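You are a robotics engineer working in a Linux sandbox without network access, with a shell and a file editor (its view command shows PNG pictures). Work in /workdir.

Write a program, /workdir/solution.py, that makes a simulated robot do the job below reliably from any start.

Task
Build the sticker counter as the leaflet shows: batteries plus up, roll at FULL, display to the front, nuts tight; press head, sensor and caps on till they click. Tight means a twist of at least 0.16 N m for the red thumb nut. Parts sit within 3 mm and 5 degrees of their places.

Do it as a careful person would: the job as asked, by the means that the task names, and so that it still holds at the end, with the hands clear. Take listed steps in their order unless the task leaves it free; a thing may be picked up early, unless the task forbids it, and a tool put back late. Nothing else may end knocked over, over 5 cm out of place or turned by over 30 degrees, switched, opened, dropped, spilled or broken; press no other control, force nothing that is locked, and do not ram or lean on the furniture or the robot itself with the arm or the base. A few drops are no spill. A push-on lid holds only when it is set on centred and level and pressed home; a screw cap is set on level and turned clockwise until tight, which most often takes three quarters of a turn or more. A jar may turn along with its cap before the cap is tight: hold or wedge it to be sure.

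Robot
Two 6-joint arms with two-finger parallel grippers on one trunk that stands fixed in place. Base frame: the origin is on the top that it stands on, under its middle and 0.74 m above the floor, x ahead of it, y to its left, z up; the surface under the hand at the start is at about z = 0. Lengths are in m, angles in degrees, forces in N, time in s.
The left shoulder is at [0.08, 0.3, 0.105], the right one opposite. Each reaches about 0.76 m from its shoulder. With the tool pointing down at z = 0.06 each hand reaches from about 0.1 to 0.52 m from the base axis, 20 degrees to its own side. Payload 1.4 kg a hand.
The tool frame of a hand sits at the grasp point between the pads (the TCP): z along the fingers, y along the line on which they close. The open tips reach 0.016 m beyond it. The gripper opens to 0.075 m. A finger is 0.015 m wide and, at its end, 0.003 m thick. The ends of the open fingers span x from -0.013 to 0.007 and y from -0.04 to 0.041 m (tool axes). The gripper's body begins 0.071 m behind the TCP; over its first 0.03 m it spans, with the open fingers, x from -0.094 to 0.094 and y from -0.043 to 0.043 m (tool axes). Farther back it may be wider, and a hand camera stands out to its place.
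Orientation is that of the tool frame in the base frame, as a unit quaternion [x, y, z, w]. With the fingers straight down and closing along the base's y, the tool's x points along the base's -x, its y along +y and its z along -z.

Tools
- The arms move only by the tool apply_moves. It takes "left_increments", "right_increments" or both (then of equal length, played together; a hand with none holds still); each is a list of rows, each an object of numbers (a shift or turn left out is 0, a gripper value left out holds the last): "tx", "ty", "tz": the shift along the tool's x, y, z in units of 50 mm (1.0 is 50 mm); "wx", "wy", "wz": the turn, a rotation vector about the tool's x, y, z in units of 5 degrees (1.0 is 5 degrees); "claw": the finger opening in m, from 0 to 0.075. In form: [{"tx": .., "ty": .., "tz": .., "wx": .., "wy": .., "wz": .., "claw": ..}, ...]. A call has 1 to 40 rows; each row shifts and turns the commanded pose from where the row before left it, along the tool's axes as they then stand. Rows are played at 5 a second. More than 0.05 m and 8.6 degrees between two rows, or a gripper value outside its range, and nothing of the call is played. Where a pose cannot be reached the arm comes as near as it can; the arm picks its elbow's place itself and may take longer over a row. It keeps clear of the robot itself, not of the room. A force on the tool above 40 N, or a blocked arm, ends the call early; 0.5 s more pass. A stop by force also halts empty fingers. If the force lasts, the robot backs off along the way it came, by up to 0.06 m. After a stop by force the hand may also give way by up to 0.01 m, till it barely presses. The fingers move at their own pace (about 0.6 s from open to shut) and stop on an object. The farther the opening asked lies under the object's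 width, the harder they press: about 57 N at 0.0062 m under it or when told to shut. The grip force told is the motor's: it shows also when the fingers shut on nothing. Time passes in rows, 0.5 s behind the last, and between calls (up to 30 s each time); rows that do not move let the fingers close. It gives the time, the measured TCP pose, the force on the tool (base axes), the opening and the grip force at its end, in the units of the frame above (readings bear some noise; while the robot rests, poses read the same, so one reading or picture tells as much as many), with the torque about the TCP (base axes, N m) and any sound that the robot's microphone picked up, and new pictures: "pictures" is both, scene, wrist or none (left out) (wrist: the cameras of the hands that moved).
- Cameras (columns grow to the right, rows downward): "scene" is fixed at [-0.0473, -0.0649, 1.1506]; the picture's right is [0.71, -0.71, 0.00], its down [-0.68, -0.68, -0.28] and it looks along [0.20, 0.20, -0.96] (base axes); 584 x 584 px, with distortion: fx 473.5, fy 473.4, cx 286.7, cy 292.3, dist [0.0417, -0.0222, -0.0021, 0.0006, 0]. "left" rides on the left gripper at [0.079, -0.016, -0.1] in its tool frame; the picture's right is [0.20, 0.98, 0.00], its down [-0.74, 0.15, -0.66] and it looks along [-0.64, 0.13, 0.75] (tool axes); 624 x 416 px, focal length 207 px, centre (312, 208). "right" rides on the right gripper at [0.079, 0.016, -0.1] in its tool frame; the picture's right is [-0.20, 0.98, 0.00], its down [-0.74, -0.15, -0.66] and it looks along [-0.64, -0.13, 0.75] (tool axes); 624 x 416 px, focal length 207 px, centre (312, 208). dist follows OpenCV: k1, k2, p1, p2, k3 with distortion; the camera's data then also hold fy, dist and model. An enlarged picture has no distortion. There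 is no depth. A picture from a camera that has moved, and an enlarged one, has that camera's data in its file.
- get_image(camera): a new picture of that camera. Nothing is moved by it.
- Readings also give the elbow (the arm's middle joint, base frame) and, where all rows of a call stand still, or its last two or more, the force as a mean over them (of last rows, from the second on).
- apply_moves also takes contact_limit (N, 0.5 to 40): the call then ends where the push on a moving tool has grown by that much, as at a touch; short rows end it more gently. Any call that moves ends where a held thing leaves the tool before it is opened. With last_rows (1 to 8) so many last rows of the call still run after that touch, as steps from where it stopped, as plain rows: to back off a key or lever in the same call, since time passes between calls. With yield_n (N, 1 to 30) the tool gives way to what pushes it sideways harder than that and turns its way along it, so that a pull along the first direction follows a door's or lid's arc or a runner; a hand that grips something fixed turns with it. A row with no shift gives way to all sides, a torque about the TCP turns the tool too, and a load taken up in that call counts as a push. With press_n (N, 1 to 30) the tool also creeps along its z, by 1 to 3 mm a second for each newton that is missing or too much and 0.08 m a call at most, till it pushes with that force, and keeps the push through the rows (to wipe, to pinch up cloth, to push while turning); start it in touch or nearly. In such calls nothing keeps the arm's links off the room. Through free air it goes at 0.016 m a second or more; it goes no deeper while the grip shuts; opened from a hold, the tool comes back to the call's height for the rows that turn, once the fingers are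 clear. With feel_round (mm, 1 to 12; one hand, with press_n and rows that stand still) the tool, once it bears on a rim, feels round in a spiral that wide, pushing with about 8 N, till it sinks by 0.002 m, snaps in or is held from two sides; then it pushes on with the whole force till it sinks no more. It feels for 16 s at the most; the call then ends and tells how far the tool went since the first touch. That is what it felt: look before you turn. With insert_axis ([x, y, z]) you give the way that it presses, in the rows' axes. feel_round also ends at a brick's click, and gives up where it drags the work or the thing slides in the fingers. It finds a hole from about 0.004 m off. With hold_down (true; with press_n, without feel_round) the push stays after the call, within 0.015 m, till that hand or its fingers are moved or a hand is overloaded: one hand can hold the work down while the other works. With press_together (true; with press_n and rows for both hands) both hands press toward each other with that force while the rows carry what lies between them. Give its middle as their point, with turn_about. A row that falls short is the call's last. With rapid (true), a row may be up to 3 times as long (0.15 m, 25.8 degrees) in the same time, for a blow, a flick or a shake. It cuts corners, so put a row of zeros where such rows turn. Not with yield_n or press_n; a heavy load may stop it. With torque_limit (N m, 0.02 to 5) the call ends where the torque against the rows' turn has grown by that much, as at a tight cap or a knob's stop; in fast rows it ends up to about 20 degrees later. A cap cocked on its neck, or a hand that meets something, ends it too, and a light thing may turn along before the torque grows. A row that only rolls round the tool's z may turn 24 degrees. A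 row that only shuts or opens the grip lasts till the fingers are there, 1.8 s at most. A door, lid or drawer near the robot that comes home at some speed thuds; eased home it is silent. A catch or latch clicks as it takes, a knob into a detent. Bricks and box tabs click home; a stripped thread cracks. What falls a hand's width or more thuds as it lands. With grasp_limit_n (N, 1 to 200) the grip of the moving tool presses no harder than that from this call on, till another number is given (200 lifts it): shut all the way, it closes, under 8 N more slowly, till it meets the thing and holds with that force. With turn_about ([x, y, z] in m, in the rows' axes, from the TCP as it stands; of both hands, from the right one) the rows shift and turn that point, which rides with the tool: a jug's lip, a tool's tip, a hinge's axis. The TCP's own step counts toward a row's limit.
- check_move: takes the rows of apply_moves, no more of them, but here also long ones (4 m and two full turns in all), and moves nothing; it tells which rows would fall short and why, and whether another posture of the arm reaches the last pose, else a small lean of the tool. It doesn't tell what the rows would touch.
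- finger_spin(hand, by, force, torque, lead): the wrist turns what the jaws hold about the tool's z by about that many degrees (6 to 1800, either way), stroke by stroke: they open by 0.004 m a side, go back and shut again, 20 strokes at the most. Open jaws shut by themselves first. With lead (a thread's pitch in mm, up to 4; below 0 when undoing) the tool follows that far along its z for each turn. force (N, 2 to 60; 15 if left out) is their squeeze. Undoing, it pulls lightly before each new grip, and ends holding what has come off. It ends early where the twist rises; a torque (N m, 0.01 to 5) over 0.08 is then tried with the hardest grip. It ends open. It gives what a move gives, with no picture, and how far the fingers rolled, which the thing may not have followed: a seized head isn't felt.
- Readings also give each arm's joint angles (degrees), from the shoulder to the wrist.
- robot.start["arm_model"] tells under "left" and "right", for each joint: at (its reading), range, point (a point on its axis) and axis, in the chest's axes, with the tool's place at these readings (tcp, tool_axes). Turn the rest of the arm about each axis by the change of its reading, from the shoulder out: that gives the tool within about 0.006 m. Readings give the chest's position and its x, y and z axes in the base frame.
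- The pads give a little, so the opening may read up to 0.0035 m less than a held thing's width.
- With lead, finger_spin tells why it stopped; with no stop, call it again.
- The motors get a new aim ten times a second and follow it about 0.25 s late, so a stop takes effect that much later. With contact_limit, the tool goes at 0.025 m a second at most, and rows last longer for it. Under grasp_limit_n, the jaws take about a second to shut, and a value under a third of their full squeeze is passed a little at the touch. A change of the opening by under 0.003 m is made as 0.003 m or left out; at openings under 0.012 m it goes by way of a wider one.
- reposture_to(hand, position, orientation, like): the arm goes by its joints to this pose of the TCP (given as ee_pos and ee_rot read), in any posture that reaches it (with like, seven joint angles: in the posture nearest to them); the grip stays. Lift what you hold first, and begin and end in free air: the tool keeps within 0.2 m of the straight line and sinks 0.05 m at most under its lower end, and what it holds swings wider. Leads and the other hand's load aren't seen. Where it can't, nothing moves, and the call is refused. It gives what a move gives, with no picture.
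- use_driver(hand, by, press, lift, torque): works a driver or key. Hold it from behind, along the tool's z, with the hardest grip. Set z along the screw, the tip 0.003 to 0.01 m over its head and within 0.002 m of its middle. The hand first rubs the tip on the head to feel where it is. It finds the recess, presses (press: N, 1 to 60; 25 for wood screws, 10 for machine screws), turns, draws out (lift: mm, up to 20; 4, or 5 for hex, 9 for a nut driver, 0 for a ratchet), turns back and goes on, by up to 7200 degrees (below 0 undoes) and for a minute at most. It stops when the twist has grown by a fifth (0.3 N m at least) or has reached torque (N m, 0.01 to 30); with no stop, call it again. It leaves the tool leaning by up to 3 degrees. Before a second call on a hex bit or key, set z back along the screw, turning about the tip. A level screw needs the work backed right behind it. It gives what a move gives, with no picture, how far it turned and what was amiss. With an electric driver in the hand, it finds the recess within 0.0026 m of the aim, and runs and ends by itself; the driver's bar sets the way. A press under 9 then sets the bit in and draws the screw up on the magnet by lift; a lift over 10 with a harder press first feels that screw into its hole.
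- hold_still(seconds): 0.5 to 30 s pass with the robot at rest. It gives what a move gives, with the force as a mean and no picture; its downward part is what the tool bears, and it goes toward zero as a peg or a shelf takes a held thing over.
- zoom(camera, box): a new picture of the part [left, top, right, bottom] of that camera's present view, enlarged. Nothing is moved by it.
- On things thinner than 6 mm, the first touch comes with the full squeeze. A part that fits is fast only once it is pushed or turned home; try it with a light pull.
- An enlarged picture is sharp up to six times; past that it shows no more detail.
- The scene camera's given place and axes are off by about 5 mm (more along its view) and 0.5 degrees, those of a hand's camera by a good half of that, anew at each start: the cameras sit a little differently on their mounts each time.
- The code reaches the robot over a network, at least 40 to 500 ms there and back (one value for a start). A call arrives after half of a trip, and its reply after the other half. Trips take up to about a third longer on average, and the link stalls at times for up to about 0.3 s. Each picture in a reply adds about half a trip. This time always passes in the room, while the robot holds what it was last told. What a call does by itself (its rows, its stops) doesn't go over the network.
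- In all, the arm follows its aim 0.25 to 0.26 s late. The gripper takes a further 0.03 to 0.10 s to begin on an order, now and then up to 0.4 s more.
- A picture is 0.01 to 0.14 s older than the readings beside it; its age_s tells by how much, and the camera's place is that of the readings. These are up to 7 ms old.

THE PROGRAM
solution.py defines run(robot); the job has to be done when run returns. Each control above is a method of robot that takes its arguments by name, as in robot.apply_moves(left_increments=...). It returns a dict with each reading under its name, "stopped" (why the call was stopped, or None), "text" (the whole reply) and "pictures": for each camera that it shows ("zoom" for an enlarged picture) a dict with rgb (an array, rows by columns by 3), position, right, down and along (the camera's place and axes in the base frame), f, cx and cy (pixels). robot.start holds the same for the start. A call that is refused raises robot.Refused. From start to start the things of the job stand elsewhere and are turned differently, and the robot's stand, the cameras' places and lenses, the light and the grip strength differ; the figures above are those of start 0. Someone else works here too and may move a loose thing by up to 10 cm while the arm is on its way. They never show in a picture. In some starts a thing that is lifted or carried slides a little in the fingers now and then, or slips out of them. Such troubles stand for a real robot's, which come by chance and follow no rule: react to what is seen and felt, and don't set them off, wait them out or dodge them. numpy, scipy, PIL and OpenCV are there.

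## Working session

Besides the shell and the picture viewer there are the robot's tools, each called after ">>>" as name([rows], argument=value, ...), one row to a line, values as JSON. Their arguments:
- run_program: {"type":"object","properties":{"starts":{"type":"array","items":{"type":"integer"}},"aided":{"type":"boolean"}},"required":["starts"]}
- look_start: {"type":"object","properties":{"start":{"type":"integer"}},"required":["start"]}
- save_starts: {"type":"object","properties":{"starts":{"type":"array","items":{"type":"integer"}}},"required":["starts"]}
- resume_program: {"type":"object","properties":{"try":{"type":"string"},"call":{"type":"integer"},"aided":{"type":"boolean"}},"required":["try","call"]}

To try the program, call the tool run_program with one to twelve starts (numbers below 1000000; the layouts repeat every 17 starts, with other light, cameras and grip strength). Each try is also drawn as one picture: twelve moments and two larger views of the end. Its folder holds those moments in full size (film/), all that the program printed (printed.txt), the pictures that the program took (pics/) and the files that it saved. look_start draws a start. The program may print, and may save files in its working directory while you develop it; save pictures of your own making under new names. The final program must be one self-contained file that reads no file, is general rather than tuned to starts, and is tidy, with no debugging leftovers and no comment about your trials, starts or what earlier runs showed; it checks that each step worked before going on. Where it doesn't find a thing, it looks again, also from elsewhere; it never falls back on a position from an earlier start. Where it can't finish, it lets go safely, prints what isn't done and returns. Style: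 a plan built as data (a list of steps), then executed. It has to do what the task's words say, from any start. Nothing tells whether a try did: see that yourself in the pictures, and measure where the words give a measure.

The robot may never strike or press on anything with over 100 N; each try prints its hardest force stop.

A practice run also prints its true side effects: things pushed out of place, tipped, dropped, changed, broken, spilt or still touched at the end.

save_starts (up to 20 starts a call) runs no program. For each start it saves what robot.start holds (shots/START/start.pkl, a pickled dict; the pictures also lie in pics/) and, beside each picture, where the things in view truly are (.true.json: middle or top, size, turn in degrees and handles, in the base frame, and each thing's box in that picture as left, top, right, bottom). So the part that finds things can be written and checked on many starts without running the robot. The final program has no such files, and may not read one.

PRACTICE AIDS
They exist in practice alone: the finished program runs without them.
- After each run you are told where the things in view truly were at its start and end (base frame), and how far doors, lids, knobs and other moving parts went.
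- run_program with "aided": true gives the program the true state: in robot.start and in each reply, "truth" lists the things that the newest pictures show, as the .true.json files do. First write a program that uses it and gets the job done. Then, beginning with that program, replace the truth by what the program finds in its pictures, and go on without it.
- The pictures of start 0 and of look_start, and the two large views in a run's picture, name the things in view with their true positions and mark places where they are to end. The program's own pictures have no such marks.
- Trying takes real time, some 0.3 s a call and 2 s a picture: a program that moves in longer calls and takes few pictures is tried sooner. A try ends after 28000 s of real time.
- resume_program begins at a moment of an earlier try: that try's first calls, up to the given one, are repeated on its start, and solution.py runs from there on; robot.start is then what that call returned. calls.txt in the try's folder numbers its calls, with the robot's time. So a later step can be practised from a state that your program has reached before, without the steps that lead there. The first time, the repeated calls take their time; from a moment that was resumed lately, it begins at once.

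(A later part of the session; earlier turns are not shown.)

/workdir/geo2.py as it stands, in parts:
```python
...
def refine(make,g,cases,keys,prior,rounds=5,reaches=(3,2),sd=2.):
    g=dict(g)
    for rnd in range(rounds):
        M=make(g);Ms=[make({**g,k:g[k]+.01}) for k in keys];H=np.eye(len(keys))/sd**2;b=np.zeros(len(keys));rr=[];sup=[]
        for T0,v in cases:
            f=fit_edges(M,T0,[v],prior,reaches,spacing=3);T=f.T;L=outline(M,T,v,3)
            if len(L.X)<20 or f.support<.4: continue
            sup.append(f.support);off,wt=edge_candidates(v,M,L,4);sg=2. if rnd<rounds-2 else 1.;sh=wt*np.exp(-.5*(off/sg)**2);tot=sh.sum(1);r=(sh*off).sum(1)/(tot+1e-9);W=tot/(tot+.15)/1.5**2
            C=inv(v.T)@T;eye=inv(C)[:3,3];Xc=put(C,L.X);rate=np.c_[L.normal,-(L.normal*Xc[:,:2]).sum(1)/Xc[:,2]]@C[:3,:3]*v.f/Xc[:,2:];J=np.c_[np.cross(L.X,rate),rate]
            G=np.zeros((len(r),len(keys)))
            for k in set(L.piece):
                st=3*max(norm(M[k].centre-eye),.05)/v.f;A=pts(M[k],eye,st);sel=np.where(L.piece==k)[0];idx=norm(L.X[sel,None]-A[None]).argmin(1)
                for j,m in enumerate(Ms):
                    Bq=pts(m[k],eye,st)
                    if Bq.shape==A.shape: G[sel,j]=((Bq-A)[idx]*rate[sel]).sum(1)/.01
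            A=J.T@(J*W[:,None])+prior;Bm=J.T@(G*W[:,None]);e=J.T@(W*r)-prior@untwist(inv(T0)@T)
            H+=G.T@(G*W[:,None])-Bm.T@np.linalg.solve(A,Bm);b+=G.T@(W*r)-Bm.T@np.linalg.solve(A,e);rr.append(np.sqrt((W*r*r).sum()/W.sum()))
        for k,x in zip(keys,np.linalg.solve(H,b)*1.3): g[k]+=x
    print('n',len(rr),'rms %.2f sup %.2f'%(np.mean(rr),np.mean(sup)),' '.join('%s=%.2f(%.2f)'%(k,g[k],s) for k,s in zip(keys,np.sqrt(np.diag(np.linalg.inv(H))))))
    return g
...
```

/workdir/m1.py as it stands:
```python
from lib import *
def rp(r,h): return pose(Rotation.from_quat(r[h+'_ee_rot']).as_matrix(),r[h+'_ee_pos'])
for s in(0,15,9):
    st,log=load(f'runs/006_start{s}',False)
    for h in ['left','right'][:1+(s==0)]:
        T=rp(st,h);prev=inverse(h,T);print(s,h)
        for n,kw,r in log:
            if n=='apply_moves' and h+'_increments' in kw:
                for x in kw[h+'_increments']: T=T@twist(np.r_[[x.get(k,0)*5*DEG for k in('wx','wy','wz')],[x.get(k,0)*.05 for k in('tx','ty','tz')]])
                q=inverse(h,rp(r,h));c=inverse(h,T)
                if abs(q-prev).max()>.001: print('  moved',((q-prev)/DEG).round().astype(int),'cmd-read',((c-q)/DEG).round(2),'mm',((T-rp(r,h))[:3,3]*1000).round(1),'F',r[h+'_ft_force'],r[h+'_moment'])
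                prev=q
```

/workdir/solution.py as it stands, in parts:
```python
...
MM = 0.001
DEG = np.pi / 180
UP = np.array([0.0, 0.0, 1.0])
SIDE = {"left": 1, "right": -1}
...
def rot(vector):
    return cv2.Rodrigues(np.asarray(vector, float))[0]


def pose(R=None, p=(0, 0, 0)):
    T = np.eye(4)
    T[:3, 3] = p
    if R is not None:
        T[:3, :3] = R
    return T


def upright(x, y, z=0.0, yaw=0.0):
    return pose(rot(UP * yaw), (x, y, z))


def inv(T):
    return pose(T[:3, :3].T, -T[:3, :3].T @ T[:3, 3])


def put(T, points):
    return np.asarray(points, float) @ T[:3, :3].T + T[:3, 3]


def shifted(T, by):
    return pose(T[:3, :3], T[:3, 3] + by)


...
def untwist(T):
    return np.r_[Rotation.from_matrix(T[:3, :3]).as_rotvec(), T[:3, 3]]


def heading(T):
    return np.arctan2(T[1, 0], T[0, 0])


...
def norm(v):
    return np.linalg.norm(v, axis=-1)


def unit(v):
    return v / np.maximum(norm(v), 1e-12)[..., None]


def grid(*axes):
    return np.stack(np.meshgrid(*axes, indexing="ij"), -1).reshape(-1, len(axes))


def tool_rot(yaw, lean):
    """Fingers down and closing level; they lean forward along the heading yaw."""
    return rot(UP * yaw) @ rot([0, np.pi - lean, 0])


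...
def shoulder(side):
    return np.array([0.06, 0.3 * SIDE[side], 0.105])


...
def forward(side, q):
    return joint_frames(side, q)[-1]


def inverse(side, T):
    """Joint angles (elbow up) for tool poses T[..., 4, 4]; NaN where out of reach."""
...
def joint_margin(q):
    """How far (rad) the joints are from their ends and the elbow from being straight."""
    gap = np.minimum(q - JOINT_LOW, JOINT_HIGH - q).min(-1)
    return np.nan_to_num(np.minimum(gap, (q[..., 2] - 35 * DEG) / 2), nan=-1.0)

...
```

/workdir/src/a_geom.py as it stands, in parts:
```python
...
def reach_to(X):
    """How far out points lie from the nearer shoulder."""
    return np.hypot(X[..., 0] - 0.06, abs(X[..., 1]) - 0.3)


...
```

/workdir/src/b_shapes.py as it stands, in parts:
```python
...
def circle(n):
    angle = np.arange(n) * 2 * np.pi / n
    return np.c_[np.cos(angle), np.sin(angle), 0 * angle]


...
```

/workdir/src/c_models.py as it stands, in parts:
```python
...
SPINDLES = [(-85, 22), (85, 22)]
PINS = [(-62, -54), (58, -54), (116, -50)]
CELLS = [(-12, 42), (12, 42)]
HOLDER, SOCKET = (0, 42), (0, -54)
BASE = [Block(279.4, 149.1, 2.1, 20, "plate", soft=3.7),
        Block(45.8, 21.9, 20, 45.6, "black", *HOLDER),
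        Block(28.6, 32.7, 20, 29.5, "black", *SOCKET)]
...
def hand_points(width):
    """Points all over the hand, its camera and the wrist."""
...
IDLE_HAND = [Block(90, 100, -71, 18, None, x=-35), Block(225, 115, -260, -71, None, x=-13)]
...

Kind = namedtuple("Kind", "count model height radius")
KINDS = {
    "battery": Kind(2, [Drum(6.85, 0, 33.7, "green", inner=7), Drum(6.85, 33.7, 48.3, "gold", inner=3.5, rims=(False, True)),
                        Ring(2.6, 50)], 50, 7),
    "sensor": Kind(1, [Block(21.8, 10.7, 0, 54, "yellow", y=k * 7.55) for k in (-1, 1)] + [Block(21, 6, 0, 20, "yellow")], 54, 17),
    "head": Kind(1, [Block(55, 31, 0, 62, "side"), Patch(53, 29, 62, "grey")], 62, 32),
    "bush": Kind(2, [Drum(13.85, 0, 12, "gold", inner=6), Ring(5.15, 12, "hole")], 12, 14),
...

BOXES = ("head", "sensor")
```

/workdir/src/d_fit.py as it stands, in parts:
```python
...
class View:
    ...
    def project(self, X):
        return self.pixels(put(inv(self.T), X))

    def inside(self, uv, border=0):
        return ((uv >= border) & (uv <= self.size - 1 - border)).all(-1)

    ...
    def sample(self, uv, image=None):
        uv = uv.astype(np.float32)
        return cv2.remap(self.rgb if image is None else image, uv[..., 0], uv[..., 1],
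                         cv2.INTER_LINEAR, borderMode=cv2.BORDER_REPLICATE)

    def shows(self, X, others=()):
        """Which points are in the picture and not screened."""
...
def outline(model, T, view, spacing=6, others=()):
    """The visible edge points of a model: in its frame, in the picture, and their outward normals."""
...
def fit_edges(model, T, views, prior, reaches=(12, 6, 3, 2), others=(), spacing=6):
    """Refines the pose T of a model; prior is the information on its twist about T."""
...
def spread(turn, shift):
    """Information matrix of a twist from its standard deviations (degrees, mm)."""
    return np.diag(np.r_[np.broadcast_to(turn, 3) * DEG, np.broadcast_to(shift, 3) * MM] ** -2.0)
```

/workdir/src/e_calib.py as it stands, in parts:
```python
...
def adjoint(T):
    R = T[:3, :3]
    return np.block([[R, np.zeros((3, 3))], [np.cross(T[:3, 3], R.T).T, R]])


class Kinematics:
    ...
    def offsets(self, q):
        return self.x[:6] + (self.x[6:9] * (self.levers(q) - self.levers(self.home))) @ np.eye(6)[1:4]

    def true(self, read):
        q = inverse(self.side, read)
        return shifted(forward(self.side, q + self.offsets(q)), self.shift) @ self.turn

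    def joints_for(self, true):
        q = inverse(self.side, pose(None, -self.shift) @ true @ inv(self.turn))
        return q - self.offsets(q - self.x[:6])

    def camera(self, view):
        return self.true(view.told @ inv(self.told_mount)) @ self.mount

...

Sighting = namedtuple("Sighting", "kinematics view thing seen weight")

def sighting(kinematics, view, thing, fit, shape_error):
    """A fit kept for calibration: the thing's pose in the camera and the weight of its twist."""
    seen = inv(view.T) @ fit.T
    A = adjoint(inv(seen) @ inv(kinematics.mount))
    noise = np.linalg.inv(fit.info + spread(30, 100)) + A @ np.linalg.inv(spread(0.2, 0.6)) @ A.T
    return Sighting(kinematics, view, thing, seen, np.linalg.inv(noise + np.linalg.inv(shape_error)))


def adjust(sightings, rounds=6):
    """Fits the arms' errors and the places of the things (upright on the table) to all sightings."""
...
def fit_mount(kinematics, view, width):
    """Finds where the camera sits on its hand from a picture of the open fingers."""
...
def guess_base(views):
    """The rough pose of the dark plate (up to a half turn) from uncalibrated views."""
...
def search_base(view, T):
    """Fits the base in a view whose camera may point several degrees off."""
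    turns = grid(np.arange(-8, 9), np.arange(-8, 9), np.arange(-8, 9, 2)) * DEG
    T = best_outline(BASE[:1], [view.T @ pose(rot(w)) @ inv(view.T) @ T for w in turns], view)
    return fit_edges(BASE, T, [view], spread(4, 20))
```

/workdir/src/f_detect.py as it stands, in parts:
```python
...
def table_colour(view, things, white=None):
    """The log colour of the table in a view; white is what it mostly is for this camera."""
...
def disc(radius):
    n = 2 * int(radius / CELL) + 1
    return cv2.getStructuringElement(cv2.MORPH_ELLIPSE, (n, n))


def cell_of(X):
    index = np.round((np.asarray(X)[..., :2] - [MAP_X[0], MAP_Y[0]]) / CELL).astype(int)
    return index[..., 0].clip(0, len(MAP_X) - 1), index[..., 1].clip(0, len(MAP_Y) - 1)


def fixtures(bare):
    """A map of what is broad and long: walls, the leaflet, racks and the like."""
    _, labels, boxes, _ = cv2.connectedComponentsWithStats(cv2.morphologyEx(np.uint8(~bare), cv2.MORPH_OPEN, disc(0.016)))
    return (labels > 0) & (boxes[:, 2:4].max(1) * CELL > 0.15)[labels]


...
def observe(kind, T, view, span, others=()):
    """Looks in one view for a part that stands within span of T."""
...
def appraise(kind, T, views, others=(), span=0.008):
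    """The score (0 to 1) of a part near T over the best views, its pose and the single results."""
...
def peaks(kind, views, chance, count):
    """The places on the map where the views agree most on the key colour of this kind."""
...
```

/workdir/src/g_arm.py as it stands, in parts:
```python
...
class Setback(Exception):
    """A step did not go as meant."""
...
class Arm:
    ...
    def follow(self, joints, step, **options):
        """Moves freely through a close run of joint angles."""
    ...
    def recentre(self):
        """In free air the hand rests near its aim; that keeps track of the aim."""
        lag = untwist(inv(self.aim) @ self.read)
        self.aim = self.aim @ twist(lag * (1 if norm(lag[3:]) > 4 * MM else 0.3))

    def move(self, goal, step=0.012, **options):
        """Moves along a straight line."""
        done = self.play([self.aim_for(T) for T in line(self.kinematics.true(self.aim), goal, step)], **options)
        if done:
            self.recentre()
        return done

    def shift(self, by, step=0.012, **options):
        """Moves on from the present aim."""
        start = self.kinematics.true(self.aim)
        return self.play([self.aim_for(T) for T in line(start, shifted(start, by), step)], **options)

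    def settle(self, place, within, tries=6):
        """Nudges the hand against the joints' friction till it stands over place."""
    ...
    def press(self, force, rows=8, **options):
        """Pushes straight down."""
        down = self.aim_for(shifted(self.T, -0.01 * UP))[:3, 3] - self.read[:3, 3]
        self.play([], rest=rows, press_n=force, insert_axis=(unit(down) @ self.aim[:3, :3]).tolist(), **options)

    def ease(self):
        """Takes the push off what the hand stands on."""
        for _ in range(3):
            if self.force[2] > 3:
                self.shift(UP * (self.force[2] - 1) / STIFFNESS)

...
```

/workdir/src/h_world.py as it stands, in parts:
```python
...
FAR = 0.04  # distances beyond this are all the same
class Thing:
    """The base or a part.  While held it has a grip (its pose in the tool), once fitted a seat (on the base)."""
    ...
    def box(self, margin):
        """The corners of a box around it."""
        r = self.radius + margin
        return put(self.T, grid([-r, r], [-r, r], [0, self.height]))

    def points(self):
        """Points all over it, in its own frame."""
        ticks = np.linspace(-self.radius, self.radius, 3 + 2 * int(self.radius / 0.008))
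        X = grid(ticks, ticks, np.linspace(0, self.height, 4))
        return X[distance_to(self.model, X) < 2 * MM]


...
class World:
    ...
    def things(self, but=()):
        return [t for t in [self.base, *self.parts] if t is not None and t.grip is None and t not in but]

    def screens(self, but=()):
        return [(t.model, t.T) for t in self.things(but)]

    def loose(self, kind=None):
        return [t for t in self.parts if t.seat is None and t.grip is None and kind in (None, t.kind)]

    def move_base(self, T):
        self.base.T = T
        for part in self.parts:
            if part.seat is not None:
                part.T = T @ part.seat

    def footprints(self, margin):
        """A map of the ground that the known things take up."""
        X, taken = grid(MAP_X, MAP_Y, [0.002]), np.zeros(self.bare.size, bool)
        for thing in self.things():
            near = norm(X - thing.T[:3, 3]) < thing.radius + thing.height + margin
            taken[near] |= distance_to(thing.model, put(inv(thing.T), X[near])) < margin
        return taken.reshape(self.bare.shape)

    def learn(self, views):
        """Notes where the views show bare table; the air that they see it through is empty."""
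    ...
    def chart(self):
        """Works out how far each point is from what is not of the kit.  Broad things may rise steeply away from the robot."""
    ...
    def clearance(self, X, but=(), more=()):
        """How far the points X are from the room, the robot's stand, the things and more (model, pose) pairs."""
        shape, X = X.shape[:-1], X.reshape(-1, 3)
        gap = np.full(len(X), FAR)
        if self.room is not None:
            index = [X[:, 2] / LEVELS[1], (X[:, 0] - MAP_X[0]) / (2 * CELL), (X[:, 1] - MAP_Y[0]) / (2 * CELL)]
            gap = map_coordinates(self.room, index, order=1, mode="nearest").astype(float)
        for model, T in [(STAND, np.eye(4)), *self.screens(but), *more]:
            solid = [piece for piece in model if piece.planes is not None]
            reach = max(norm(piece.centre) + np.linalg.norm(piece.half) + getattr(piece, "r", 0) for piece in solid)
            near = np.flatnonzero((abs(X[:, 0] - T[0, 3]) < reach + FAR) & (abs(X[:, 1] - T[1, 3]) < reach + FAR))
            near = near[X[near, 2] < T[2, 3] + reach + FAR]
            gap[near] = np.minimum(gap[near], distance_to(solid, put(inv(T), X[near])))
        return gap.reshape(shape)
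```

View /workdir/v/a.png

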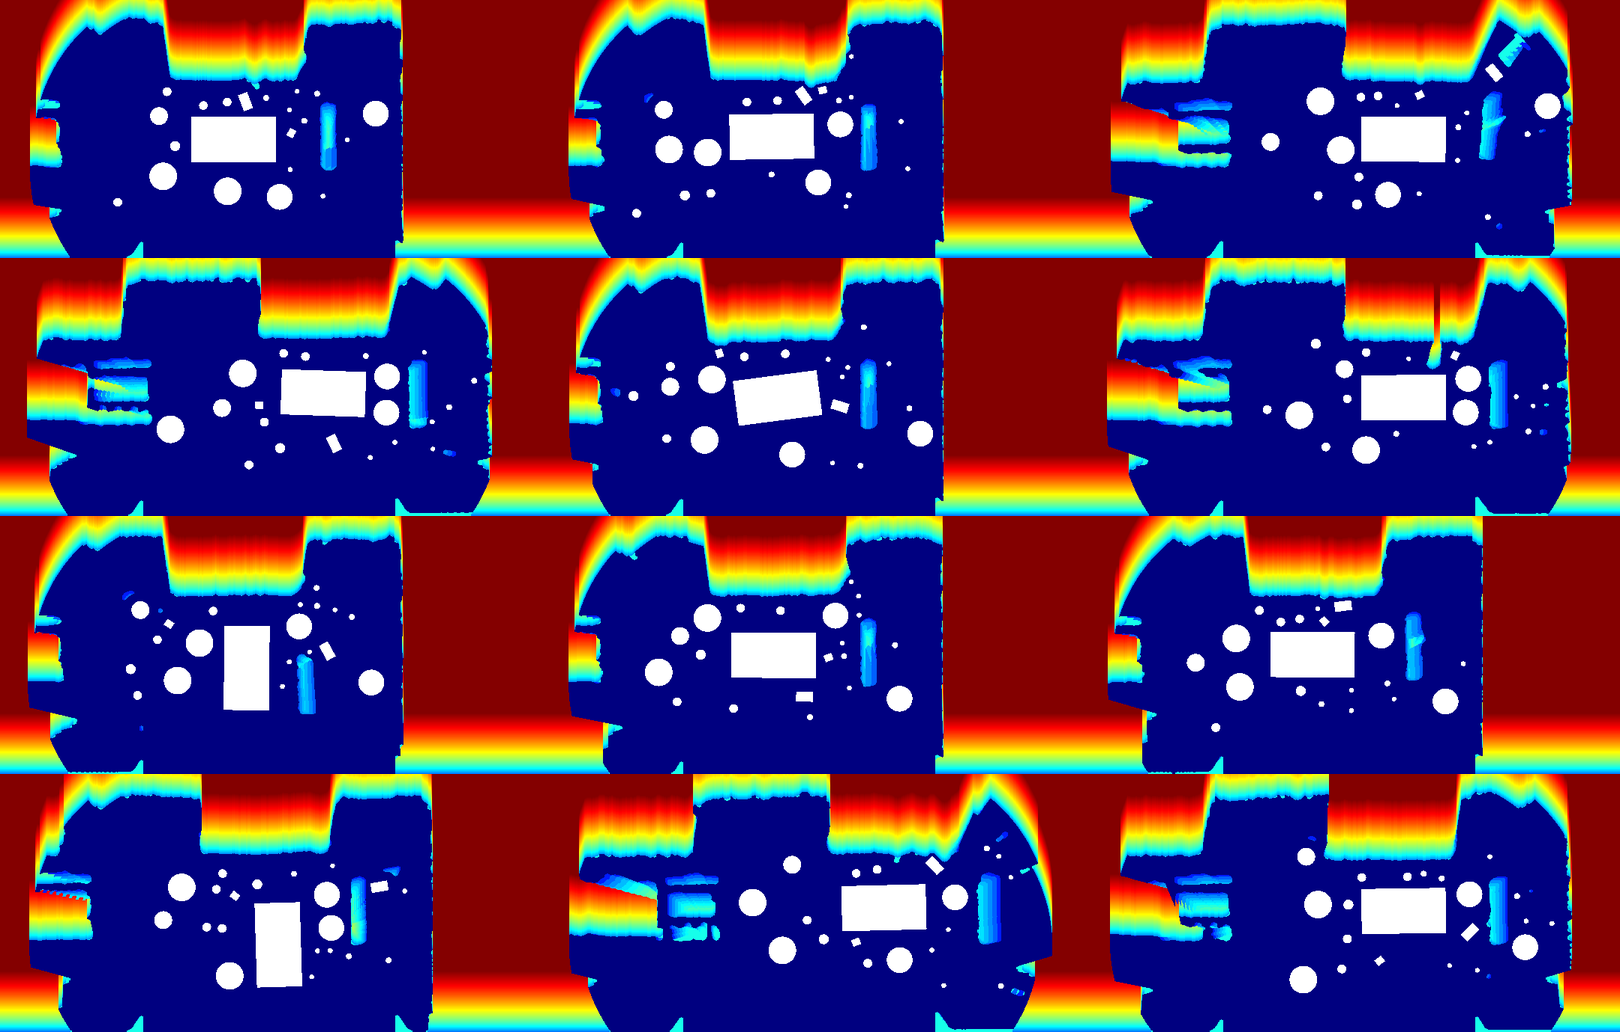

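```bash
cd /workdir; python3 - <<'EOF'
s=open('src/e_calib.py').read()
s=s.replace('''    def true(self, read):
        q = inverse(self.side, read)
        return shifted(forward(self.side, q + self.offsets(q)), self.shift) @ self.turn
''','''    def pose_at(self, q):
        return shifted(forward(self.side, q + self.offsets(q)), self.shift) @ self.turn

    def true(self, read):
        return self.pose_at(inverse(self.side, read))
''')
s=s.replace('''Sighting = namedtuple("Sighting", "kinematics view thing seen weight")''','''Sighting = namedtuple("Sighting", "kinematics view thing seen weight")''')
open('src/e_calib.py','w').write(s)
s=open('src/c_models.py').read()
a=s.index('Kind = namedtuple')
s=s[:a]+s[a:].replace('BOXES = ("head", "sensor")','''BOXES = ("head", "sensor")

# How a part is held: its width (mm; a box has two), the height of the fingertips over its foot (mm), the squeeze (N).
Grasp = namedtuple("Grasp", "widths tip force")
GRASPS = {
    "battery": Grasp((14,), 31, 30), "sensor": Grasp((26, 22), 32, 60), "head": Grasp((31, 55), 38, 60),
    "bush": Grasp((28,), 3, 30), "platter": Grasp((24.5,), 16, 40), "roll": Grasp((58,), 14, 25),
    "core": Grasp((32,), 16, 12), "flange": Grasp((24,), 5.5, 40), "nut": Grasp((27,), 3, 30),
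    "roller": Grasp((18,), 18, 25), "cap": Grasp((15,), 2.5, 40),
}''')
open('src/c_models.py','w').write(s)
EOF
cat > src/i_plan.py <<'EOF'

# ---------------------------------------------------------------- planning routes and grasps

PINCH = np.array([0, 0, 10 * MM])  # where in the tool a part's axis passes
PLAY = 18 * MM                     # how much wider than a part the fingers come to it
RELEASE = 10 * MM                  # and how much wider they leave it
LEANS = np.array([0, 5, 10, 15, 20, 27, 35, 45]) * DEG
YAWS = np.arange(-180, 180, 15) * DEG


def hand_clearance(world, poses, X, but=(), more=()):
    """How near the tool's points X come to anything, at each of the poses."""
    return world.clearance(X @ poses[..., :3, :3].swapaxes(-1, -2) + poses[..., None, :3, 3], but, more).min(-1)


def route(world, arm, goal, width, more):
    """Joint angles that lead the hand and its load to the goal, clear of all things."""
    start, end = arm.kinematics.joints_for(arm.T), arm.kinematics.joints_for(goal)
    if joint_margin(end) < 0:
        raise Setback("a place is out of reach")
    X = np.r_[hand_points(max(width, arm.width)), put(arm.load.grip, arm.load.points()) if arm.load else np.zeros((0, 3))]
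    raised = lambda q, by: q - [0, by * DEG, 0, 0, 0, 0]
    folded = np.r_[(start[0] + end[0]) / 2, np.array([-15, 105, 65, 0, 0]) * DEG]
    detours = [[]] + [[raised(start, a), *middle, raised(end, b)] for middle in ([], [folded])
                      for a, b in ((6, 6), (12, 12), (0, 12), (12, 0), (20, 20), (8, 24), (24, 8), (30, 30))]
    best = (np.inf, 0, None)
    for vias in detours:
        stops = [start, *vias, end]
        joints = np.concatenate([[start]] + [np.linspace(a, b, 2 + int(abs(b - a).max() / (2 * DEG)))[1:] for a, b in zip(stops, stops[1:])])
        poses = np.array([arm.kinematics.pose_at(q) for q in joints])
        gap = hand_clearance(world, poses, X, more=more)
        gone = np.r_[0, np.cumsum(norm(np.diff(poses[:, :3, 3], axis=0)))]
        need = np.minimum(0.025, np.minimum(gap[0] + 0.2 * gone, gap[-1] + 0.2 * (gone[-1] - gone)) - 0.002)
        best = min(best, ((need - gap).max(), gap.min() - min(gap[0], gap[-1], 0.005), joints), key=lambda b: b[0])
        if best[0] <= 0:
            break
    note('   route', len(vias), 'short %.1f ends %.1f %.1f least %.1f' % (best[0] / MM, gap[0] / MM, gap[-1] / MM, gap.min() / MM))
    if best[1] < -0.002:
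        raise Setback("there is no clear way")
    return best[2]


def tool_at(kind, T, yaw, lean):
    """The pose of the tool that holds a part standing at T."""
    R = tool_rot(yaw, lean)
    height = (GRASPS[kind].tip + 6 * np.cos(lean) + 6.3 * abs(np.sin(lean))) * MM
    return pose(R, T[:3, 3] + height * UP - R @ PINCH)


def stance_costs(world, arm, poses, rise, width, but, more):
    """The cost of working at each tool pose and on the way up from it; infinite where that can't be done."""
    heights = np.linspace(0, rise, 2 + int(rise / 0.035))
    strokes = poses[:, None] + (pose(None, UP) - np.eye(4)) * heights[:, None, None]
    q = arm.kinematics.joints_for(strokes)
    margin, gap = joint_margin(q).min(1), np.zeros(len(poses))
    able = margin > 2 * DEG
    if able.any():
        gap[able] = hand_clearance(world, strokes[able], hand_points(width), but, more).min(1)
    cost = (3 * ((0.014 - gap).clip(0) / 0.01) ** 2 + ((10 * DEG - margin).clip(0) / (7 * DEG)) ** 2
            + (q[:, 0, 4] / (35 * DEG)) ** 2 + (q[:, 0, 5] / (160 * DEG)) ** 2)
    return np.where(able & (gap > 1.5 * MM), cost, np.inf)


class Stances:
    """The best heading of the hand and its cost, by arm, by face of the part and by lean, for a part at T."""

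    def __init__(self, world, arms, part, T, rise, play):
        self.T = T
        shape = (len(arms), 4 if part.kind in BOXES else 1, len(LEANS))
        self.cost, self.yaw = np.zeros(shape), np.zeros(shape)
        for a, face in np.ndindex(shape[:2]):
            yaws = np.array([heading(T) + face * np.pi / 2]) if part.kind in BOXES else YAWS
            poses = np.array([tool_at(part.kind, T, yaw, lean) for lean in LEANS for yaw in yaws])
            width = min(width_of(part.kind, face) + play, 0.075)
            cost = stance_costs(world, arms[a], poses, rise, width, [part], []).reshape(len(LEANS), -1)
            self.cost[a, face], self.yaw[a, face] = cost.min(1), yaws[cost.argmin(1)]


def width_of(kind, face):
    widths = GRASPS[kind].widths
    return widths[face % len(widths)] * MM


def lift_of(kind):
    """How far the hand goes straight down to a part on the table, and up again."""
    return max(KINDS[kind].height - GRASPS[kind].tip + 15, 35) * MM


Carry = namedtuple("Carry", "cost arm width lean yaw_from yaw_to to")


def best_carry(arms, part, source, target, easy_lean):
    cost = source.cost + target.cost + (LEANS / easy_lean) ** 2
    at = np.unravel_index(cost.argmin(), cost.shape)
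    return Carry(cost[at], arms[at[0]], width_of(part.kind, at[1]), LEANS[at[2]], source.yaw[at], target.yaw[at], target.T)


def free_spots(world, arms, part, goal, count):
    """Roomy places on the table that the arm nearest to the part and the one nearest to its goal reach well."""
    X = grid(np.arange(0.1, 0.52, 0.01), np.arange(-0.6, 0.6, 0.01), [0.008])
    around = X[:, None] + np.r_[circle(12) * (part.radius + 0.005), circle(6) * part.radius / 2]
    room = world.clearance(around, [part]).min(1)
    merit = np.where((room > 0.012) & world.bare[cell_of(around)].all(1), room, -np.inf)
    for end, easy in ((part.T, 0.42), (goal, 0.36)):
        out = norm((X - min((shoulder(arm.side) for arm in arms), key=lambda s: norm(s - end[:3, 3])))[:, :2])
        merit -= 0.25 * ((out - easy).clip(0) + (0.22 - out).clip(0)) + 0.01 * norm(X - end[:3, 3])
    for _ in range(count):
        spot = X[merit.argmax()]
        if np.isfinite(merit.max()):
            yield spot[:2]
        merit[norm(X - spot) < 0.05] = -np.inf


def plan_carry(world, arms, part, goal, rise):
    """The next carry of a part: to its goal, or else to a place from which it can be taken there."""
    def on_table(T):
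        return Stances(world, arms, part, T, lift_of(part.kind), PLAY)

    source, target = on_table(part.T), Stances(world, arms, part, goal, rise, RELEASE)
    best = best_carry(arms, part, source, target, 12 * DEG)
    note('   direct', best.arm.side, '%.1f' % best.cost, np.array(best[3:6]) / DEG)
    if best.cost > 6:
        for spot in free_spots(world, arms, part, goal, 6):
            for yaw in np.arange(0, 360, 30) * DEG if part.kind in BOXES else [0]:
                halt = on_table(upright(*spot, 0, yaw))
                first = best_carry(arms, part, source, halt, 35 * DEG)
                cost = 3 + first.cost + best_carry(arms, part, halt, target, 12 * DEG).cost
                best = min(best, first._replace(cost=cost), key=lambda c: c.cost)
        note('   chosen', best.arm.side, '%.1f' % best.cost, np.array(best[3:6]) / DEG, best.to[:3, 3] / MM)
    if np.isinf(best.cost):
        raise Setback(f"no hand can bring the {part.kind} to its place")
    return best


def viewpoint(world, arms, place, along=None):
    """An arm and a tool pose that give a good look at a place, if asked along a given direction or against it."""
    best = (np.inf, None, None)
    choices = grid(YAWS, np.array([0, 15, 30]) * DEG, [-0.03, 0.03, 0.09, 0.16], [0.11, 0.15])
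    poses = np.array([pose(tool_rot(yaw, lean), place * [1, 1, 0] + rot(UP * yaw) @ [-back, 0, z]) for yaw, lean, back, z in choices])
    for arm in arms:
        eyes = poses @ arm.kinematics.mount
        sight = place - eyes[:, :3, 3]
        cost = norm(sight) / 0.04 + (sight[:, :2] ** 2).sum(1) / sight[:, 2] ** 2
        if along is not None:
            cost += 12 * (1 - abs(unit(sight) @ along))
        in_tool = np.einsum("hij,hi->hj", poses[:, :3, :3], place - poses[:, :3, 3])
        in_eye = put(inv(arm.kinematics.mount), in_tool)
        shown = arm.lens.inside(arm.lens.pixels(in_eye), 45) & (in_eye[:, 1] < 0.02 * in_eye[:, 2])
        shown &= joint_margin(arm.kinematics.joints_for(poses)) > 4 * DEG
        for k in sorted(np.flatnonzero(shown), key=lambda k: cost[k])[:40]:
            ray = place + np.linspace(0.04, 0.12, 9)[:, None] * -unit(sight[k])
            total = cost[k] + 4 * (world.clearance(ray).min() < 0.003)
            if total < best[0] and hand_clearance(world, poses[k], hand_points(0)) > 0.025:
                best = (total, arm, poses[k])
    return best[1:]
EOF
cat > src/j_eyes.py <<'EOF'

# ---------------------------------------------------------------- looking round

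# Where the left hand looks from (x, y, z in m, heading and lean in degrees); the right one mirrors it.
LOOKS = [(0.26, 0.30, 0.16, 75, 0), (0.20, 0.31, 0.16, 115, 0), (0.30, 0.30, 0.155, 20, 0), (0.40, 0.29, 0.16, 15, 15),
         (0.38, 0.17, 0.155, -15, 15), (0.27, 0.24, 0.16, -35, 0), (0.26, 0.07, 0.16, -55, 8), (0.22, 0.20, 0.16, -95, 0)]
PARK = (0.22, 0.31, 0.17, 0, 10)
FIND_ORDER = ("platter", "flange", "roll", "head", "sensor", "nut", "battery", "core", "bush", "cap", "roller")
LIKELY, SURE = 0.33, 0.62  # scores of a part seen from afar


def look_pose(arm, x, y, z, yaw, lean):
    k = SIDE[arm.side]
    return pose(tool_rot(k * yaw * DEG, lean * DEG), (x, k * y, z))


def display_evidence(head, view):
    """Above 0 if the view shows the head's display on its -y face, below 0 if on the other."""
    eye = put(inv(head.T), view.T[:3, 3])
    side = np.sign(eye[1])
    tones = []
    for low, high in ((42, 54), (8, 28)):
        X = put(head.T, grid(np.linspace(-17, 17, 12), [15.5 * side], np.linspace(low, high, 5)) * MM)
        X = X[view.shows(X)]
        if len(X) < 25:
            return 0.0
        colour = np.log(view.sample(view.project(X)[None])[0] + 4)
        tones.append(np.median(colour[:, 1] - colour[:, 2]))
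    sight = eye - [0, 0.0155 * side, 0.048]
    pixels = 0.02 * view.f / norm(sight) * abs(unit(sight)[1])
    note('   display', view.arm.side, side, '%.2f px %.0f' % (tones[0] - tones[1], pixels))
    return -side * np.clip((tones[0] - tones[1] - 0.1) / 0.08, -1, 1) * np.clip((pixels - 4) / 10, 0, 2)


class Eyes:
    """Moves the hands about and keeps the world up to date with what their cameras see."""

    def __init__(self, robot):
        self.arms = [Arm(robot, side) for side in SIDE]
        self.world = World()
        self.mistaken = []

    def travel(self, arm, goal, width=None):
        """Takes a hand to a pose; the other one first gets out of the way."""
        other = next(a for a in self.arms if a is not arm)
        for mover, idle, to, claw in ((other, arm, look_pose(other, *PARK), 0.0), (arm, other, goal, width)):
            if mover is arm or norm(mover.T[:3, 3] - to[:3, 3]) > 0.03:
                joints = route(self.world, mover, to, claw or 0.0, [(IDLE_HAND, idle.T)])
                if not mover.follow(joints, 0.025 if mover.load else 0.04, claw=claw):
                    raise Setback(f"the {mover.side} arm was stopped on its way")

    def picture(self, arm, around=None):
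        view = arm.picture(around)
        view.white = table_colour(view, self.world.screens(), arm.white)
        return view

    def sweep(self):
        """Whole views from all the lookouts."""
        views = []
        for arm in self.arms:
            for look in LOOKS:
                self.travel(arm, look_pose(arm, *look), 0.0)
                views.append(self.picture(arm))
        return views

    def find_mounts(self):
        """Measures where each camera sits on its hand."""
        for arm in self.arms:
            best = (0, arm.kinematics.mount)
            for look in (LOOKS[2], LOOKS[5], LOOKS[0], LOOKS[7]):
                self.travel(arm, look_pose(arm, *look), 0.075)
                view = arm.picture(put(arm.T, grid([0.0], [-0.056, 0.056], [-0.03, 0.025])))
                view.screens = []
                best = max(best, (fit_mount(arm.kinematics, view, arm.width), arm.kinematics.mount), key=lambda b: b[0])
                note('   mount', arm.side, '%.2f' % best[0], (arm.kinematics.mount - arm.kinematics.told_mount)[:3, 3] / MM)
                if best[0] > 0.8:
                    break
            arm.kinematics.mount = best[1]

    def calibrate(self, views):
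        """Finds the base, and with it as the landmark how the arms' readings err."""
        guess = guess_base(views)
        near = [view for view in views if len(outline(BASE, guess, view).X) > 60]
        ways = [(T, [search_base(view, T) for view in near]) for T in (guess, guess @ upright(0, 0, 0, np.pi))]
        T, fits = max(ways, key=lambda way: sum(fit.support * fit.count for fit in way[1]))
        base = Thing("base", T)
        for _ in range(3):
            sightings = [sighting(view.arm.kinematics, view, base, fit, spread(0.1, 0.2))
                         for view, fit in zip(near, fits) if fit.support > 0.5 and fit.count > 50]
            if len({s.kinematics for s in sightings}) < 2:
                raise Setback("the base was not seen with both hands")
            misses = adjust(sightings, 8)
            for view in views:
                view.T = view.arm.kinematics.camera(view)
            near, fits = views, [fit_edges(BASE, base.T, [view], spread(2, 10), (8, 4, 2, 1)) for view in views]
        note('   base', base.T[:2, 3] / MM, heading(base.T) / DEG, ''.join(s.kinematics.side[0] for s in sightings), misses.round())
        self.world.base = base
        for arm in self.arms:
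            own = [view for view in views if view.arm is arm]
            arm.white = np.median([table_colour(view, self.world.screens()) for view in own], 0)
            for view in own:
                view.white = table_colour(view, self.world.screens(), arm.white)

    def survey(self):
        self.find_mounts()
        views = self.sweep()
        self.calibrate(views)
        self.world.learn(views)
        self.take_stock(views)

    def missing(self):
        return [kind for kind in FIND_ORDER for _ in range(KINDS[kind].count - sum(p.kind == kind for p in self.world.parts))]

    def detect(self, views):
        """Adds the missing parts that the views seem to show."""
        world, X = self.world, grid(MAP_X, MAP_Y).reshape(len(MAP_X), len(MAP_Y), 2)
        broad = cv2.erode(np.uint8(fixtures(world.bare)), disc(0.005)) > 0
        for kind in dict.fromkeys(self.missing()):
            chance = ((reach_to(X) < 0.66) & (X[..., 0] > 0) & ~world.footprints(0.004)) * np.where(broad, 0.3, 1.0)
            for place in (place for other, place in self.mistaken if other == kind):
                chance[norm(X - place) < 0.02] = 0
            guesses = peaks(kind, views, chance, 3 * self.missing().count(kind) + 2)
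            for score, T, _ in sorted((appraise(kind, T, views, world.screens()) for T in guesses), key=lambda found: -found[0]):
                if score > LIKELY and kind in self.missing() and chance[cell_of(T[:3, 3])] and not world.footprints(0.004)[cell_of(T[:3, 3])]:
                    world.parts.append(Thing(kind, T, score))
                    note('   found', kind, T[:2, 3] / MM, '%.2f' % score)
        world.chart()

    def look_at(self, place, radius, along=None):
        """A whole and an enlarged view of a place from near by; none if no hand gets there."""
        arm, T = viewpoint(self.world, self.arms, place, along)
        note('   look at', place / MM, arm and arm.side)
        if arm is None:
            return []
        self.travel(arm, T, 0.0)
        views = [self.picture(arm), self.picture(arm, place + radius * grid(*[[-0.8, 0.8]] * 3))]
        self.world.learn(views[:1])
        return views

    def inspect(self, part):
        """Takes a close look at a doubtful part, and forgets it if it isn't there."""
        views = self.look_at(put(part.T, UP * part.height / 2), part.radius + 0.035)
        score, T, _ = appraise(part.kind, part.T, views[1:], self.world.screens([part]), 0.015)
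        note('   inspect', part.kind, part.T[:2, 3] / MM, '%.2f -> %.2f' % (part.score, score), (T - part.T)[:2, 3] / MM)
        if score > 0.5:
            part.T, part.score = T, 1.0
        else:
            self.forget(part)
        return views

    def forget(self, part):
        self.world.parts.remove(part)
        self.mistaken.append((part.kind, part.T[:2, 3]))

    def take_stock(self, views, hint=None):
        """Looks round till all parts are found: first near the hint, then wherever the table isn't known to be bare."""
        world, X = self.world, grid(MAP_X, MAP_Y).reshape(len(MAP_X), len(MAP_Y), 2)
        fresh = (reach_to(X) < 0.62) & (reach_to(X) > 0.1) & (X[..., 0] > 0.02)
        for _ in range(16):
            self.detect(views)
            doubtful = [part for part in world.loose() if part.score < SURE]
            if not doubtful and not self.missing():
                break
            for part in doubtful:
                views += self.inspect(part)
            if not doubtful:
                odd = ~world.bare & (cv2.dilate(np.uint8(world.bare), disc(0.025)) > 0)
                interest = fresh * (0.02 + odd) * (1.02 - world.seen) ** 2
                interest = cv2.GaussianBlur(interest * np.where(fixtures(world.bare), 0.1, 1), (0, 0), 0.015 / CELL) * fresh
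                place = X[np.unravel_index(interest.argmax(), interest.shape)]
                fresh &= norm(X - place) > 0.08
                views += self.look_at(np.r_[place, 0.02], 0.08)
        for head in world.loose("head"):
            self.find_display(head, views)

    def find_display(self, head, views):
        """Turns the head's frame so that its display is on the -y face."""
        evidence = sum(display_evidence(head, view) for view in views)
        if abs(evidence) < 1:
            evidence += sum(display_evidence(head, view) for view in self.look_at(put(head.T, UP * 0.04), 0.05, head.T[:3, 1]))
        if evidence < 0:
            head.T = head.T @ upright(0, 0, 0, np.pi)
        note('   head', head.T[:2, 3] / MM, heading(head.T) / DEG, 'evidence %.1f' % evidence)
EOF
python3 - <<'EOF'
s=open('/workdir/src/h_world.py').read()
s=s.replace('''        gap = np.full(len(X), FAR)
        if self.room is not None:
''','''        if self.room is None:
            gap = np.minimum(X[:, 2] - 0.1, FAR)
        else:
''')
open('/workdir/src/h_world.py','w').write(s)
EOF
cat > src/k_job.py <<'EOF'

# ---------------------------------------------------------------- the job

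# at: the place on the base; entry and seat: the height of the part's foot where it starts to go on and where it
# is home (all mm); finish: what is left to do there.
Step = namedtuple("Step", "name kind at entry seat finish")
PLAN = (
    [Step(f"battery {k + 1}", "battery", at, 45.6, 22, "set") for k, at in enumerate(CELLS)]
    + [Step("sensor", "sensor", SOCKET, 29.5, 20, "click"), Step("head", "head", HOLDER, 72, 20, "click")]
    + [Step(f"bush {k + 1}", "bush", at, 100, 20, "set") for k, at in enumerate(SPINDLES)]
    + [Step(f"platter {k + 1}", "platter", at, 100, 32, "set") for k, at in enumerate(SPINDLES)]
    + [Step("full roll", "roll", SPINDLES[0], 100, 35, "set"), Step("empty core", "core", SPINDLES[1], 100, 35, "set")]
    + [Step(f"flange {k + 1}", "flange", at, 100, 69, "set") for k, at in enumerate(SPINDLES)]
    + [Step(f"nut {k + 1}", "nut", at, 100, 84, "tighten") for k, at in enumerate(SPINDLES)]
    + [Step(f"roller {k + 1}", "roller", at, 78, 34, "set") for k, at in enumerate(PINS)]
    + [Step(f"cap {k + 1}", "cap", at, 78, 70, "click") for k, at in enumerate(PINS)]
)
HOVER = 8 * MM


def seat_of(step):
    return upright(*np.multiply([*step.at, step.seat], MM))


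class Job(Eyes):
    def choose(self, step):
        """The loose part for a step, so that it and its like travel least."""
        parts = self.world.loose(step.kind)
        goals = [(self.world.base.T @ seat_of(s))[:3, 3] for s in PLAN[PLAN.index(step):] if s.kind == step.kind]
        if not parts:
            raise Setback(f"no {step.kind} was found")
        return min(itertools.permutations(parts), key=lambda row: sum(norm(p.T[:3, 3] - g) ** 2 for p, g in zip(row, goals)))[0]

    def pick(self, part, carry):
        arm, lift = carry.arm, lift_of(part.kind) * UP
        turn = carry.yaw_from - heading(part.T)
        self.travel(arm, shifted(tool_at(part.kind, part.T, carry.yaw_from, carry.lean), lift), min(carry.width + PLAY, 0.075))
        view = self.picture(arm, part.box(0.012))
        seen = observe(part.kind, part.T, view, 0.01, self.world.screens([part]))
        note('   hover', '%.2f sup %.2f' % (seen.score, seen.fit.support), (seen.fit.T - part.T)[:3, 3] / MM, untwist(inv(part.T) @ seen.fit.T)[:3] / DEG)
        dev.show(view, [(part.model, seen.fit.T)])
        if seen.score < 0.3:
            raise Setback(f"the {part.kind} is not where it was")
        T = upright(*seen.fit.T[:3, 3], heading(seen.fit.T))
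        grasp = tool_at(part.kind, T, heading(T) + turn, carry.lean)
        arm.move(shifted(grasp, lift))
        if not arm.move(shifted(grasp, 2 * MM * UP), contact_limit=6):
            raise Setback(f"the fingers met something on their way to the {part.kind}")
        arm.settle(grasp[:3, 3], 0.8 * MM)
        before = arm.T
        arm.grip(0.0, grasp_limit_n=GRASPS[part.kind].force)
        note('   gripped', arm.width / MM, 'moved', (arm.T - before)[:3, 3] / MM, 'F', arm.force)
        if abs(arm.width - carry.width + 0.001) > 0.004:
            raise Setback(f"the fingers missed the {part.kind}")
        part.grip, arm.load = inv(arm.T) @ T, part
        part.grip[1, 3] -= put(inv(arm.T), put(T, UP * GRASPS[part.kind].tip * MM))[1]
        arm.shift(lift)
        arm.recentre()

    def measure_load(self, arm, view):
        """Finds how the part sits in the fingers."""
        part = arm.load
        T = arm.T @ part.grip
        A = adjoint(pose(None, -PINCH) @ part.grip)
        prior = A.T @ spread([0.4, 1.5, 0.6], [1.5, 0.5, 1.0]) @ A + spread([99, 99, 99 if part.kind in BOXES else 0.01], 99)
        fit = fit_edges(part.model, T, [view], prior, (4, 2, 1), spacing=4)
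        grip = inv(view.T @ inv(arm.kinematics.mount)) @ fit.T
        note('   in hand', 'sup %.2f n %d' % (fit.support, fit.count), untwist(pose(None, -PINCH) @ grip @ inv(part.grip) @ pose(None, PINCH)) / np.repeat([DEG, MM], 3))
        part.grip = grip
        return fit

    def put_down(self, carry):
        arm, part = carry.arm, carry.arm.load
        lift = lift_of(part.kind) * UP
        self.travel(arm, shifted(tool_at(part.kind, carry.to, carry.yaw_to, carry.lean), lift))
        view = arm.picture(put(arm.T @ part.grip @ inv(part.T), part.box(0.006)))
        self.measure_load(arm, view)
        dev.show(view, [(part.model, arm.T @ part.grip)])
        T = arm.T @ part.grip
        down = upright(*T[:2, 3], 0, heading(T)) @ inv(part.grip)
        arm.move(shifted(down, 8 * MM * UP))
        arm.shift(-16 * MM * UP, 0.002, contact_limit=4)
        note('   down at', (arm.T @ part.grip)[:3, 3] / MM)
        self.let_go(arm, lift)
        part.T = upright(*part.T[:2, 3], 0, heading(part.T))

    def let_go(self, arm, lift):
        part = arm.load
        arm.ease()
        part.T, part.grip, arm.load = arm.T @ part.grip, None, None
        arm.grip(arm.width + RELEASE)
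        arm.shift(lift)
        arm.recentre()

    def insert(self, step, carry):
        world, arm, part = self.world, carry.arm, carry.arm.load
        rise = (step.entry - step.seat) * MM
        self.travel(arm, shifted(tool_at(part.kind, carry.to, carry.yaw_to, carry.lean), (rise + HOVER) * UP))
        held = arm.T @ part.grip
        views = [arm.picture(), arm.picture(np.r_[put(held @ inv(part.T), part.box(0.004)), [held[:3, 3] - 0.035 * UP]])]
        self.measure_load(arm, views[1])
        held = arm.T @ part.grip
        fit = fit_edges(BASE, world.base.T, views, spread(0.5, 3), (6, 3, 2, 1), world.screens([world.base]) + [(part.model, held)])
        note('   base', 'sup %.2f n %d' % (fit.support, fit.count), untwist(inv(world.base.T) @ fit.T) / np.repeat([DEG, MM], 3))
        for view in views: dev.show(view, [(part.model, held), (BASE, fit.T)])
        if fit.support < 0.5:
            raise Setback("the base is not where it was")
        seat = fit.T @ seat_of(step)
        if part.kind not in BOXES:
            seat = seat @ upright(0, 0, 0, heading(inv(seat) @ held))
        home = seat @ inv(part.grip)
        height = lambda: put(inv(fit.T), (arm.T @ part.grip)[:3, 3])[2] / MM
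        off = lambda: (inv(seat) @ arm.T @ part.grip)[:2, 3] / MM
        start = shifted(home, (rise + 3 * MM) * seat[:3, 2])
        arm.move(start)
        arm.settle(start[:3, 3], 0.5 * MM)
        arm.shift(-(rise + 12 * MM) * seat[:3, 2], 0.003, contact_limit=6)
        note('   stopped at %.1f' % height(), off())
        for _ in range(3):
            if height() < step.seat + 2.5:
                break
            arm.press(10, 3, feel_round=4)
            note('   felt to %.1f' % height(), off())
        if step.finish == "click":
            arm.press(28, 10)
            note('   pressed to %.1f' % height(), off())
        self.let_go(arm, (rise + HOVER) * UP)
        part.seat = seat_of(step)
        world.move_base(upright(*fit.T[:2, 3], 0, heading(fit.T)))
        view = arm.picture(part.box(0.02))
        dev.show(view, [(part.model, part.T)])

    def fit(self, step):
        for _ in range(4):
            part, goal = self.choose(step), self.world.base.T @ seat_of(step)
            carry = plan_carry(self.world, self.arms, part, goal, (step.entry - step.seat) * MM + HOVER)
            self.pick(part, carry)
            if carry.to is goal:
                return self.insert(step, carry)
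            self.put_down(carry)


def run(robot):
    job = dev.resume(robot) or Job(robot)
    if job.world.base is None:
        job.survey()
    for step in PLAN[job.__dict__.get('done', 0):dev.LAST]:
        dev.save(job, PLAN.index(step))
        note(step.name.upper())
        job.fit(step)
    dev.save(job, dev.LAST)
EOF
cat > rec.py <<'EOF'

# ---- development recorder ----
import pickle as _pk, traceback as _tb, time as _time, resource as _res, os as _os
np.set_printoptions(precision=1, suppress=True, linewidth=200)
_LOG = []
_NOTES = []
def _strip(r):
    r = dict(r)
    if 'pictures' in r:
        r['pictures'] = {c: {k: v for k, v in p.items() if k != 'rgb'} for c, p in r['pictures'].items()}
    return r
def note(*a):
    _NOTES.append('[%d] ' % (len(_LOG) + dev.offset) + ' '.join(('%.3g' % x) if isinstance(x, float) else str(x) for x in a))
class _Rec:
    def __init__(s, robot):
        s._r = robot; s.start = robot.start; s.Refused = robot.Refused
    def __getattr__(s, name):
        def call(**kw):
            try:
                r = getattr(s._r, name)(**kw)
            except s._r.Refused as e:
                _LOG.append((name, kw, 'REFUSED ' + str(e))); note('REFUSED', name, e); raise
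            _LOG.append((name, kw, _strip(r)))
            return r
        return call
class _P(_pk.Pickler):
    def persistent_id(s, o):
        if isinstance(o, _Rec): return 'robot'
        if isinstance(o, type) and globals().get(o.__name__) is o and o.__module__ == __name__: return o.__name__
class dev:
    offset = 0; shown = 0; LAST = 20; STATE = None
    def show(view, things):
        im = np.ascontiguousarray(view.rgb.astype(np.uint8)[..., ::-1])
        for i, (m, T) in enumerate(things):
            for u in outline(m, T, view, 6, things[:i] + things[i + 1:]).uv: cv2.circle(im, tuple(np.round(u * 16).astype(int)), 12, [(255, 0, 255), (0, 255, 0), (255, 255, 0)][i % 3], -1, cv2.LINE_AA, 4)
        dev.shown += 1; cv2.imwrite('s%04d_%03d.jpg' % (len(_LOG) + dev.offset, dev.shown), im[::-1, ::-1])
    def save(job, k):
        job.done = k; job.calls = len(_LOG) + dev.offset; room, job.world.room = job.world.room, None
        import gzip
        with gzip.open('state%02d.pkl' % k, 'wb', 1) as f: _P(f).dump(job)
        job.world.room = room; note('state', k, 'cpu %.0f mem %d' % (_time.process_time(), _res.getrusage(0).ru_maxrss / 1000))
    def load(path, robot):
        import gzip
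        class U(_pk.Unpickler):
            def persistent_load(s, name): return robot if name == 'robot' else globals()[name]
        job = U(gzip.open(path, 'rb')).load(); job.world.chart(); return job
    def resume(robot):
        if dev.STATE:
            job = dev.load(dev.STATE, robot); dev.offset = job.calls; return job
_run = run
def run(robot):
    try:
        _run(_Rec(robot))
    except Exception:
        note(_tb.format_exc()); print('CRASH', _tb.format_exc()[-200:])
    finally:
        _pk.dump((_strip(robot.start), _LOG), open('rec.pkl', 'wb'))
        open('notes.txt', 'w').write('\n'.join(_NOTES) + '\n')
EOF
cat > mk.sh <<'EOF'
#!/bin/bash
# mk.sh [LAST [STATE]]: development build
cd /workdir; cat src/[a-y]_*.py rec.py > solution.py
echo "dev.LAST = ${1:-20}" >> solution.py
[ -n "$2" ] && echo "dev.STATE = '/workdir/$2'" >> solution.py
python3 -c "import ast;ast.parse(open('solution.py').read())"
EOF
chmod +x mk.sh; ./mk.sh 4; (for i in $(seq 60); do ps aux --sort=-rss | head -3 | cut -c1-200; sleep 5; done > /tmp/ps.txt &)
```

```text
(no output)
```

>>> run_program(starts=[0])

```text
start 0: the program ran to its end; ended at 16 s after 11 calls; force stops 0; side effects: none; picture: runs/008_start0/film.png
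truly, at the start (base frame, m): sticker counter base middle [0.335, 0.12, 0.05], turned -90.0 degrees; brass thrust bush middle [0.496, 0.342, 0.006], turned 122.0 degrees; orange reel platter middle [0.211, 0.354, 0.018], turned 152.0 degrees; clear top flange middle [0.143, -0.033, 0.008], turned -82.0 degrees; brass thrust bush middle [0.125, 0.504, 0.006], turned -61.0 degrees; orange reel platter middle [0.162, 0.14, 0.018], turned 57.0 degrees; clear top flange middle [0.422, -0.355, 0.008], turned 110.0 degrees; full sticker roll middle [0.414, 0.369, 0.017], turned 142.0 degrees; empty card core middle [0.313, 0.314, 0.017], turned -179.0 degrees; white guide roller middle [0.49, -0.158, 0.018], turned 141.0 degrees; white guide roller middle [0.398, -0.116, 0.018], turned 159.0 degrees; white guide roller middle [0.474, 0.012, 0.018], turned -135.0 degrees; green battery middle [0.334, -0.259, 0.025], turned -14.0 degrees; green battery middle [0.497, -0.091, 0.025], turned 116.0 degrees; red thumb nut middle [0.449, 0.221, 0.007], turned -154.0 degrees; red thumb nut middle [0.46, 0.141, 0.007], turned 175.0 degrees
truly, at the end (base frame, m): sticker counter base middle [0.335, 0.12, 0.05], turned -90.0 degrees; brass thrust bush middle [0.496, 0.342, 0.006], turned 122.0 degrees; orange reel platter middle [0.211, 0.354, 0.018], turned 152.0 degrees; clear top flange middle [0.143, -0.033, 0.008], turned -82.0 degrees; brass thrust bush middle [0.125, 0.504, 0.006], turned -61.0 degrees; orange reel platter middle [0.162, 0.14, 0.018], turned 57.0 degrees; clear top flange middle [0.422, -0.355, 0.008], turned 110.0 degrees; full sticker roll middle [0.414, 0.369, 0.017], turned 142.0 degrees; empty card core middle [0.313, 0.314, 0.017], turned -179.0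 degrees; white guide roller middle [0.49, -0.158, 0.018], turned 141.0 degrees; white guide roller middle [0.398, -0.116, 0.018], turned 159.0 degrees; white guide roller middle [0.474, 0.012, 0.018], turned -135.0 degrees; green battery middle [0.334, -0.259, 0.025], turned -14.0 degrees; green battery middle [0.497, -0.091, 0.025], turned 116.0 degrees; red thumb nut middle [0.449, 0.221, 0.007], turned -154.0 degrees; red thumb nut middle [0.46, 0.141, 0.007], turned 175.0 degrees
CRASH s = route(self.world, mover, to, claw or 0.0, [(IDLE_HAND, idle.T)])
  File "solution.py", line 1115, in route
    raise Setback("a place is out of reach")
<run_path>.Setback: a place is out of reach
```

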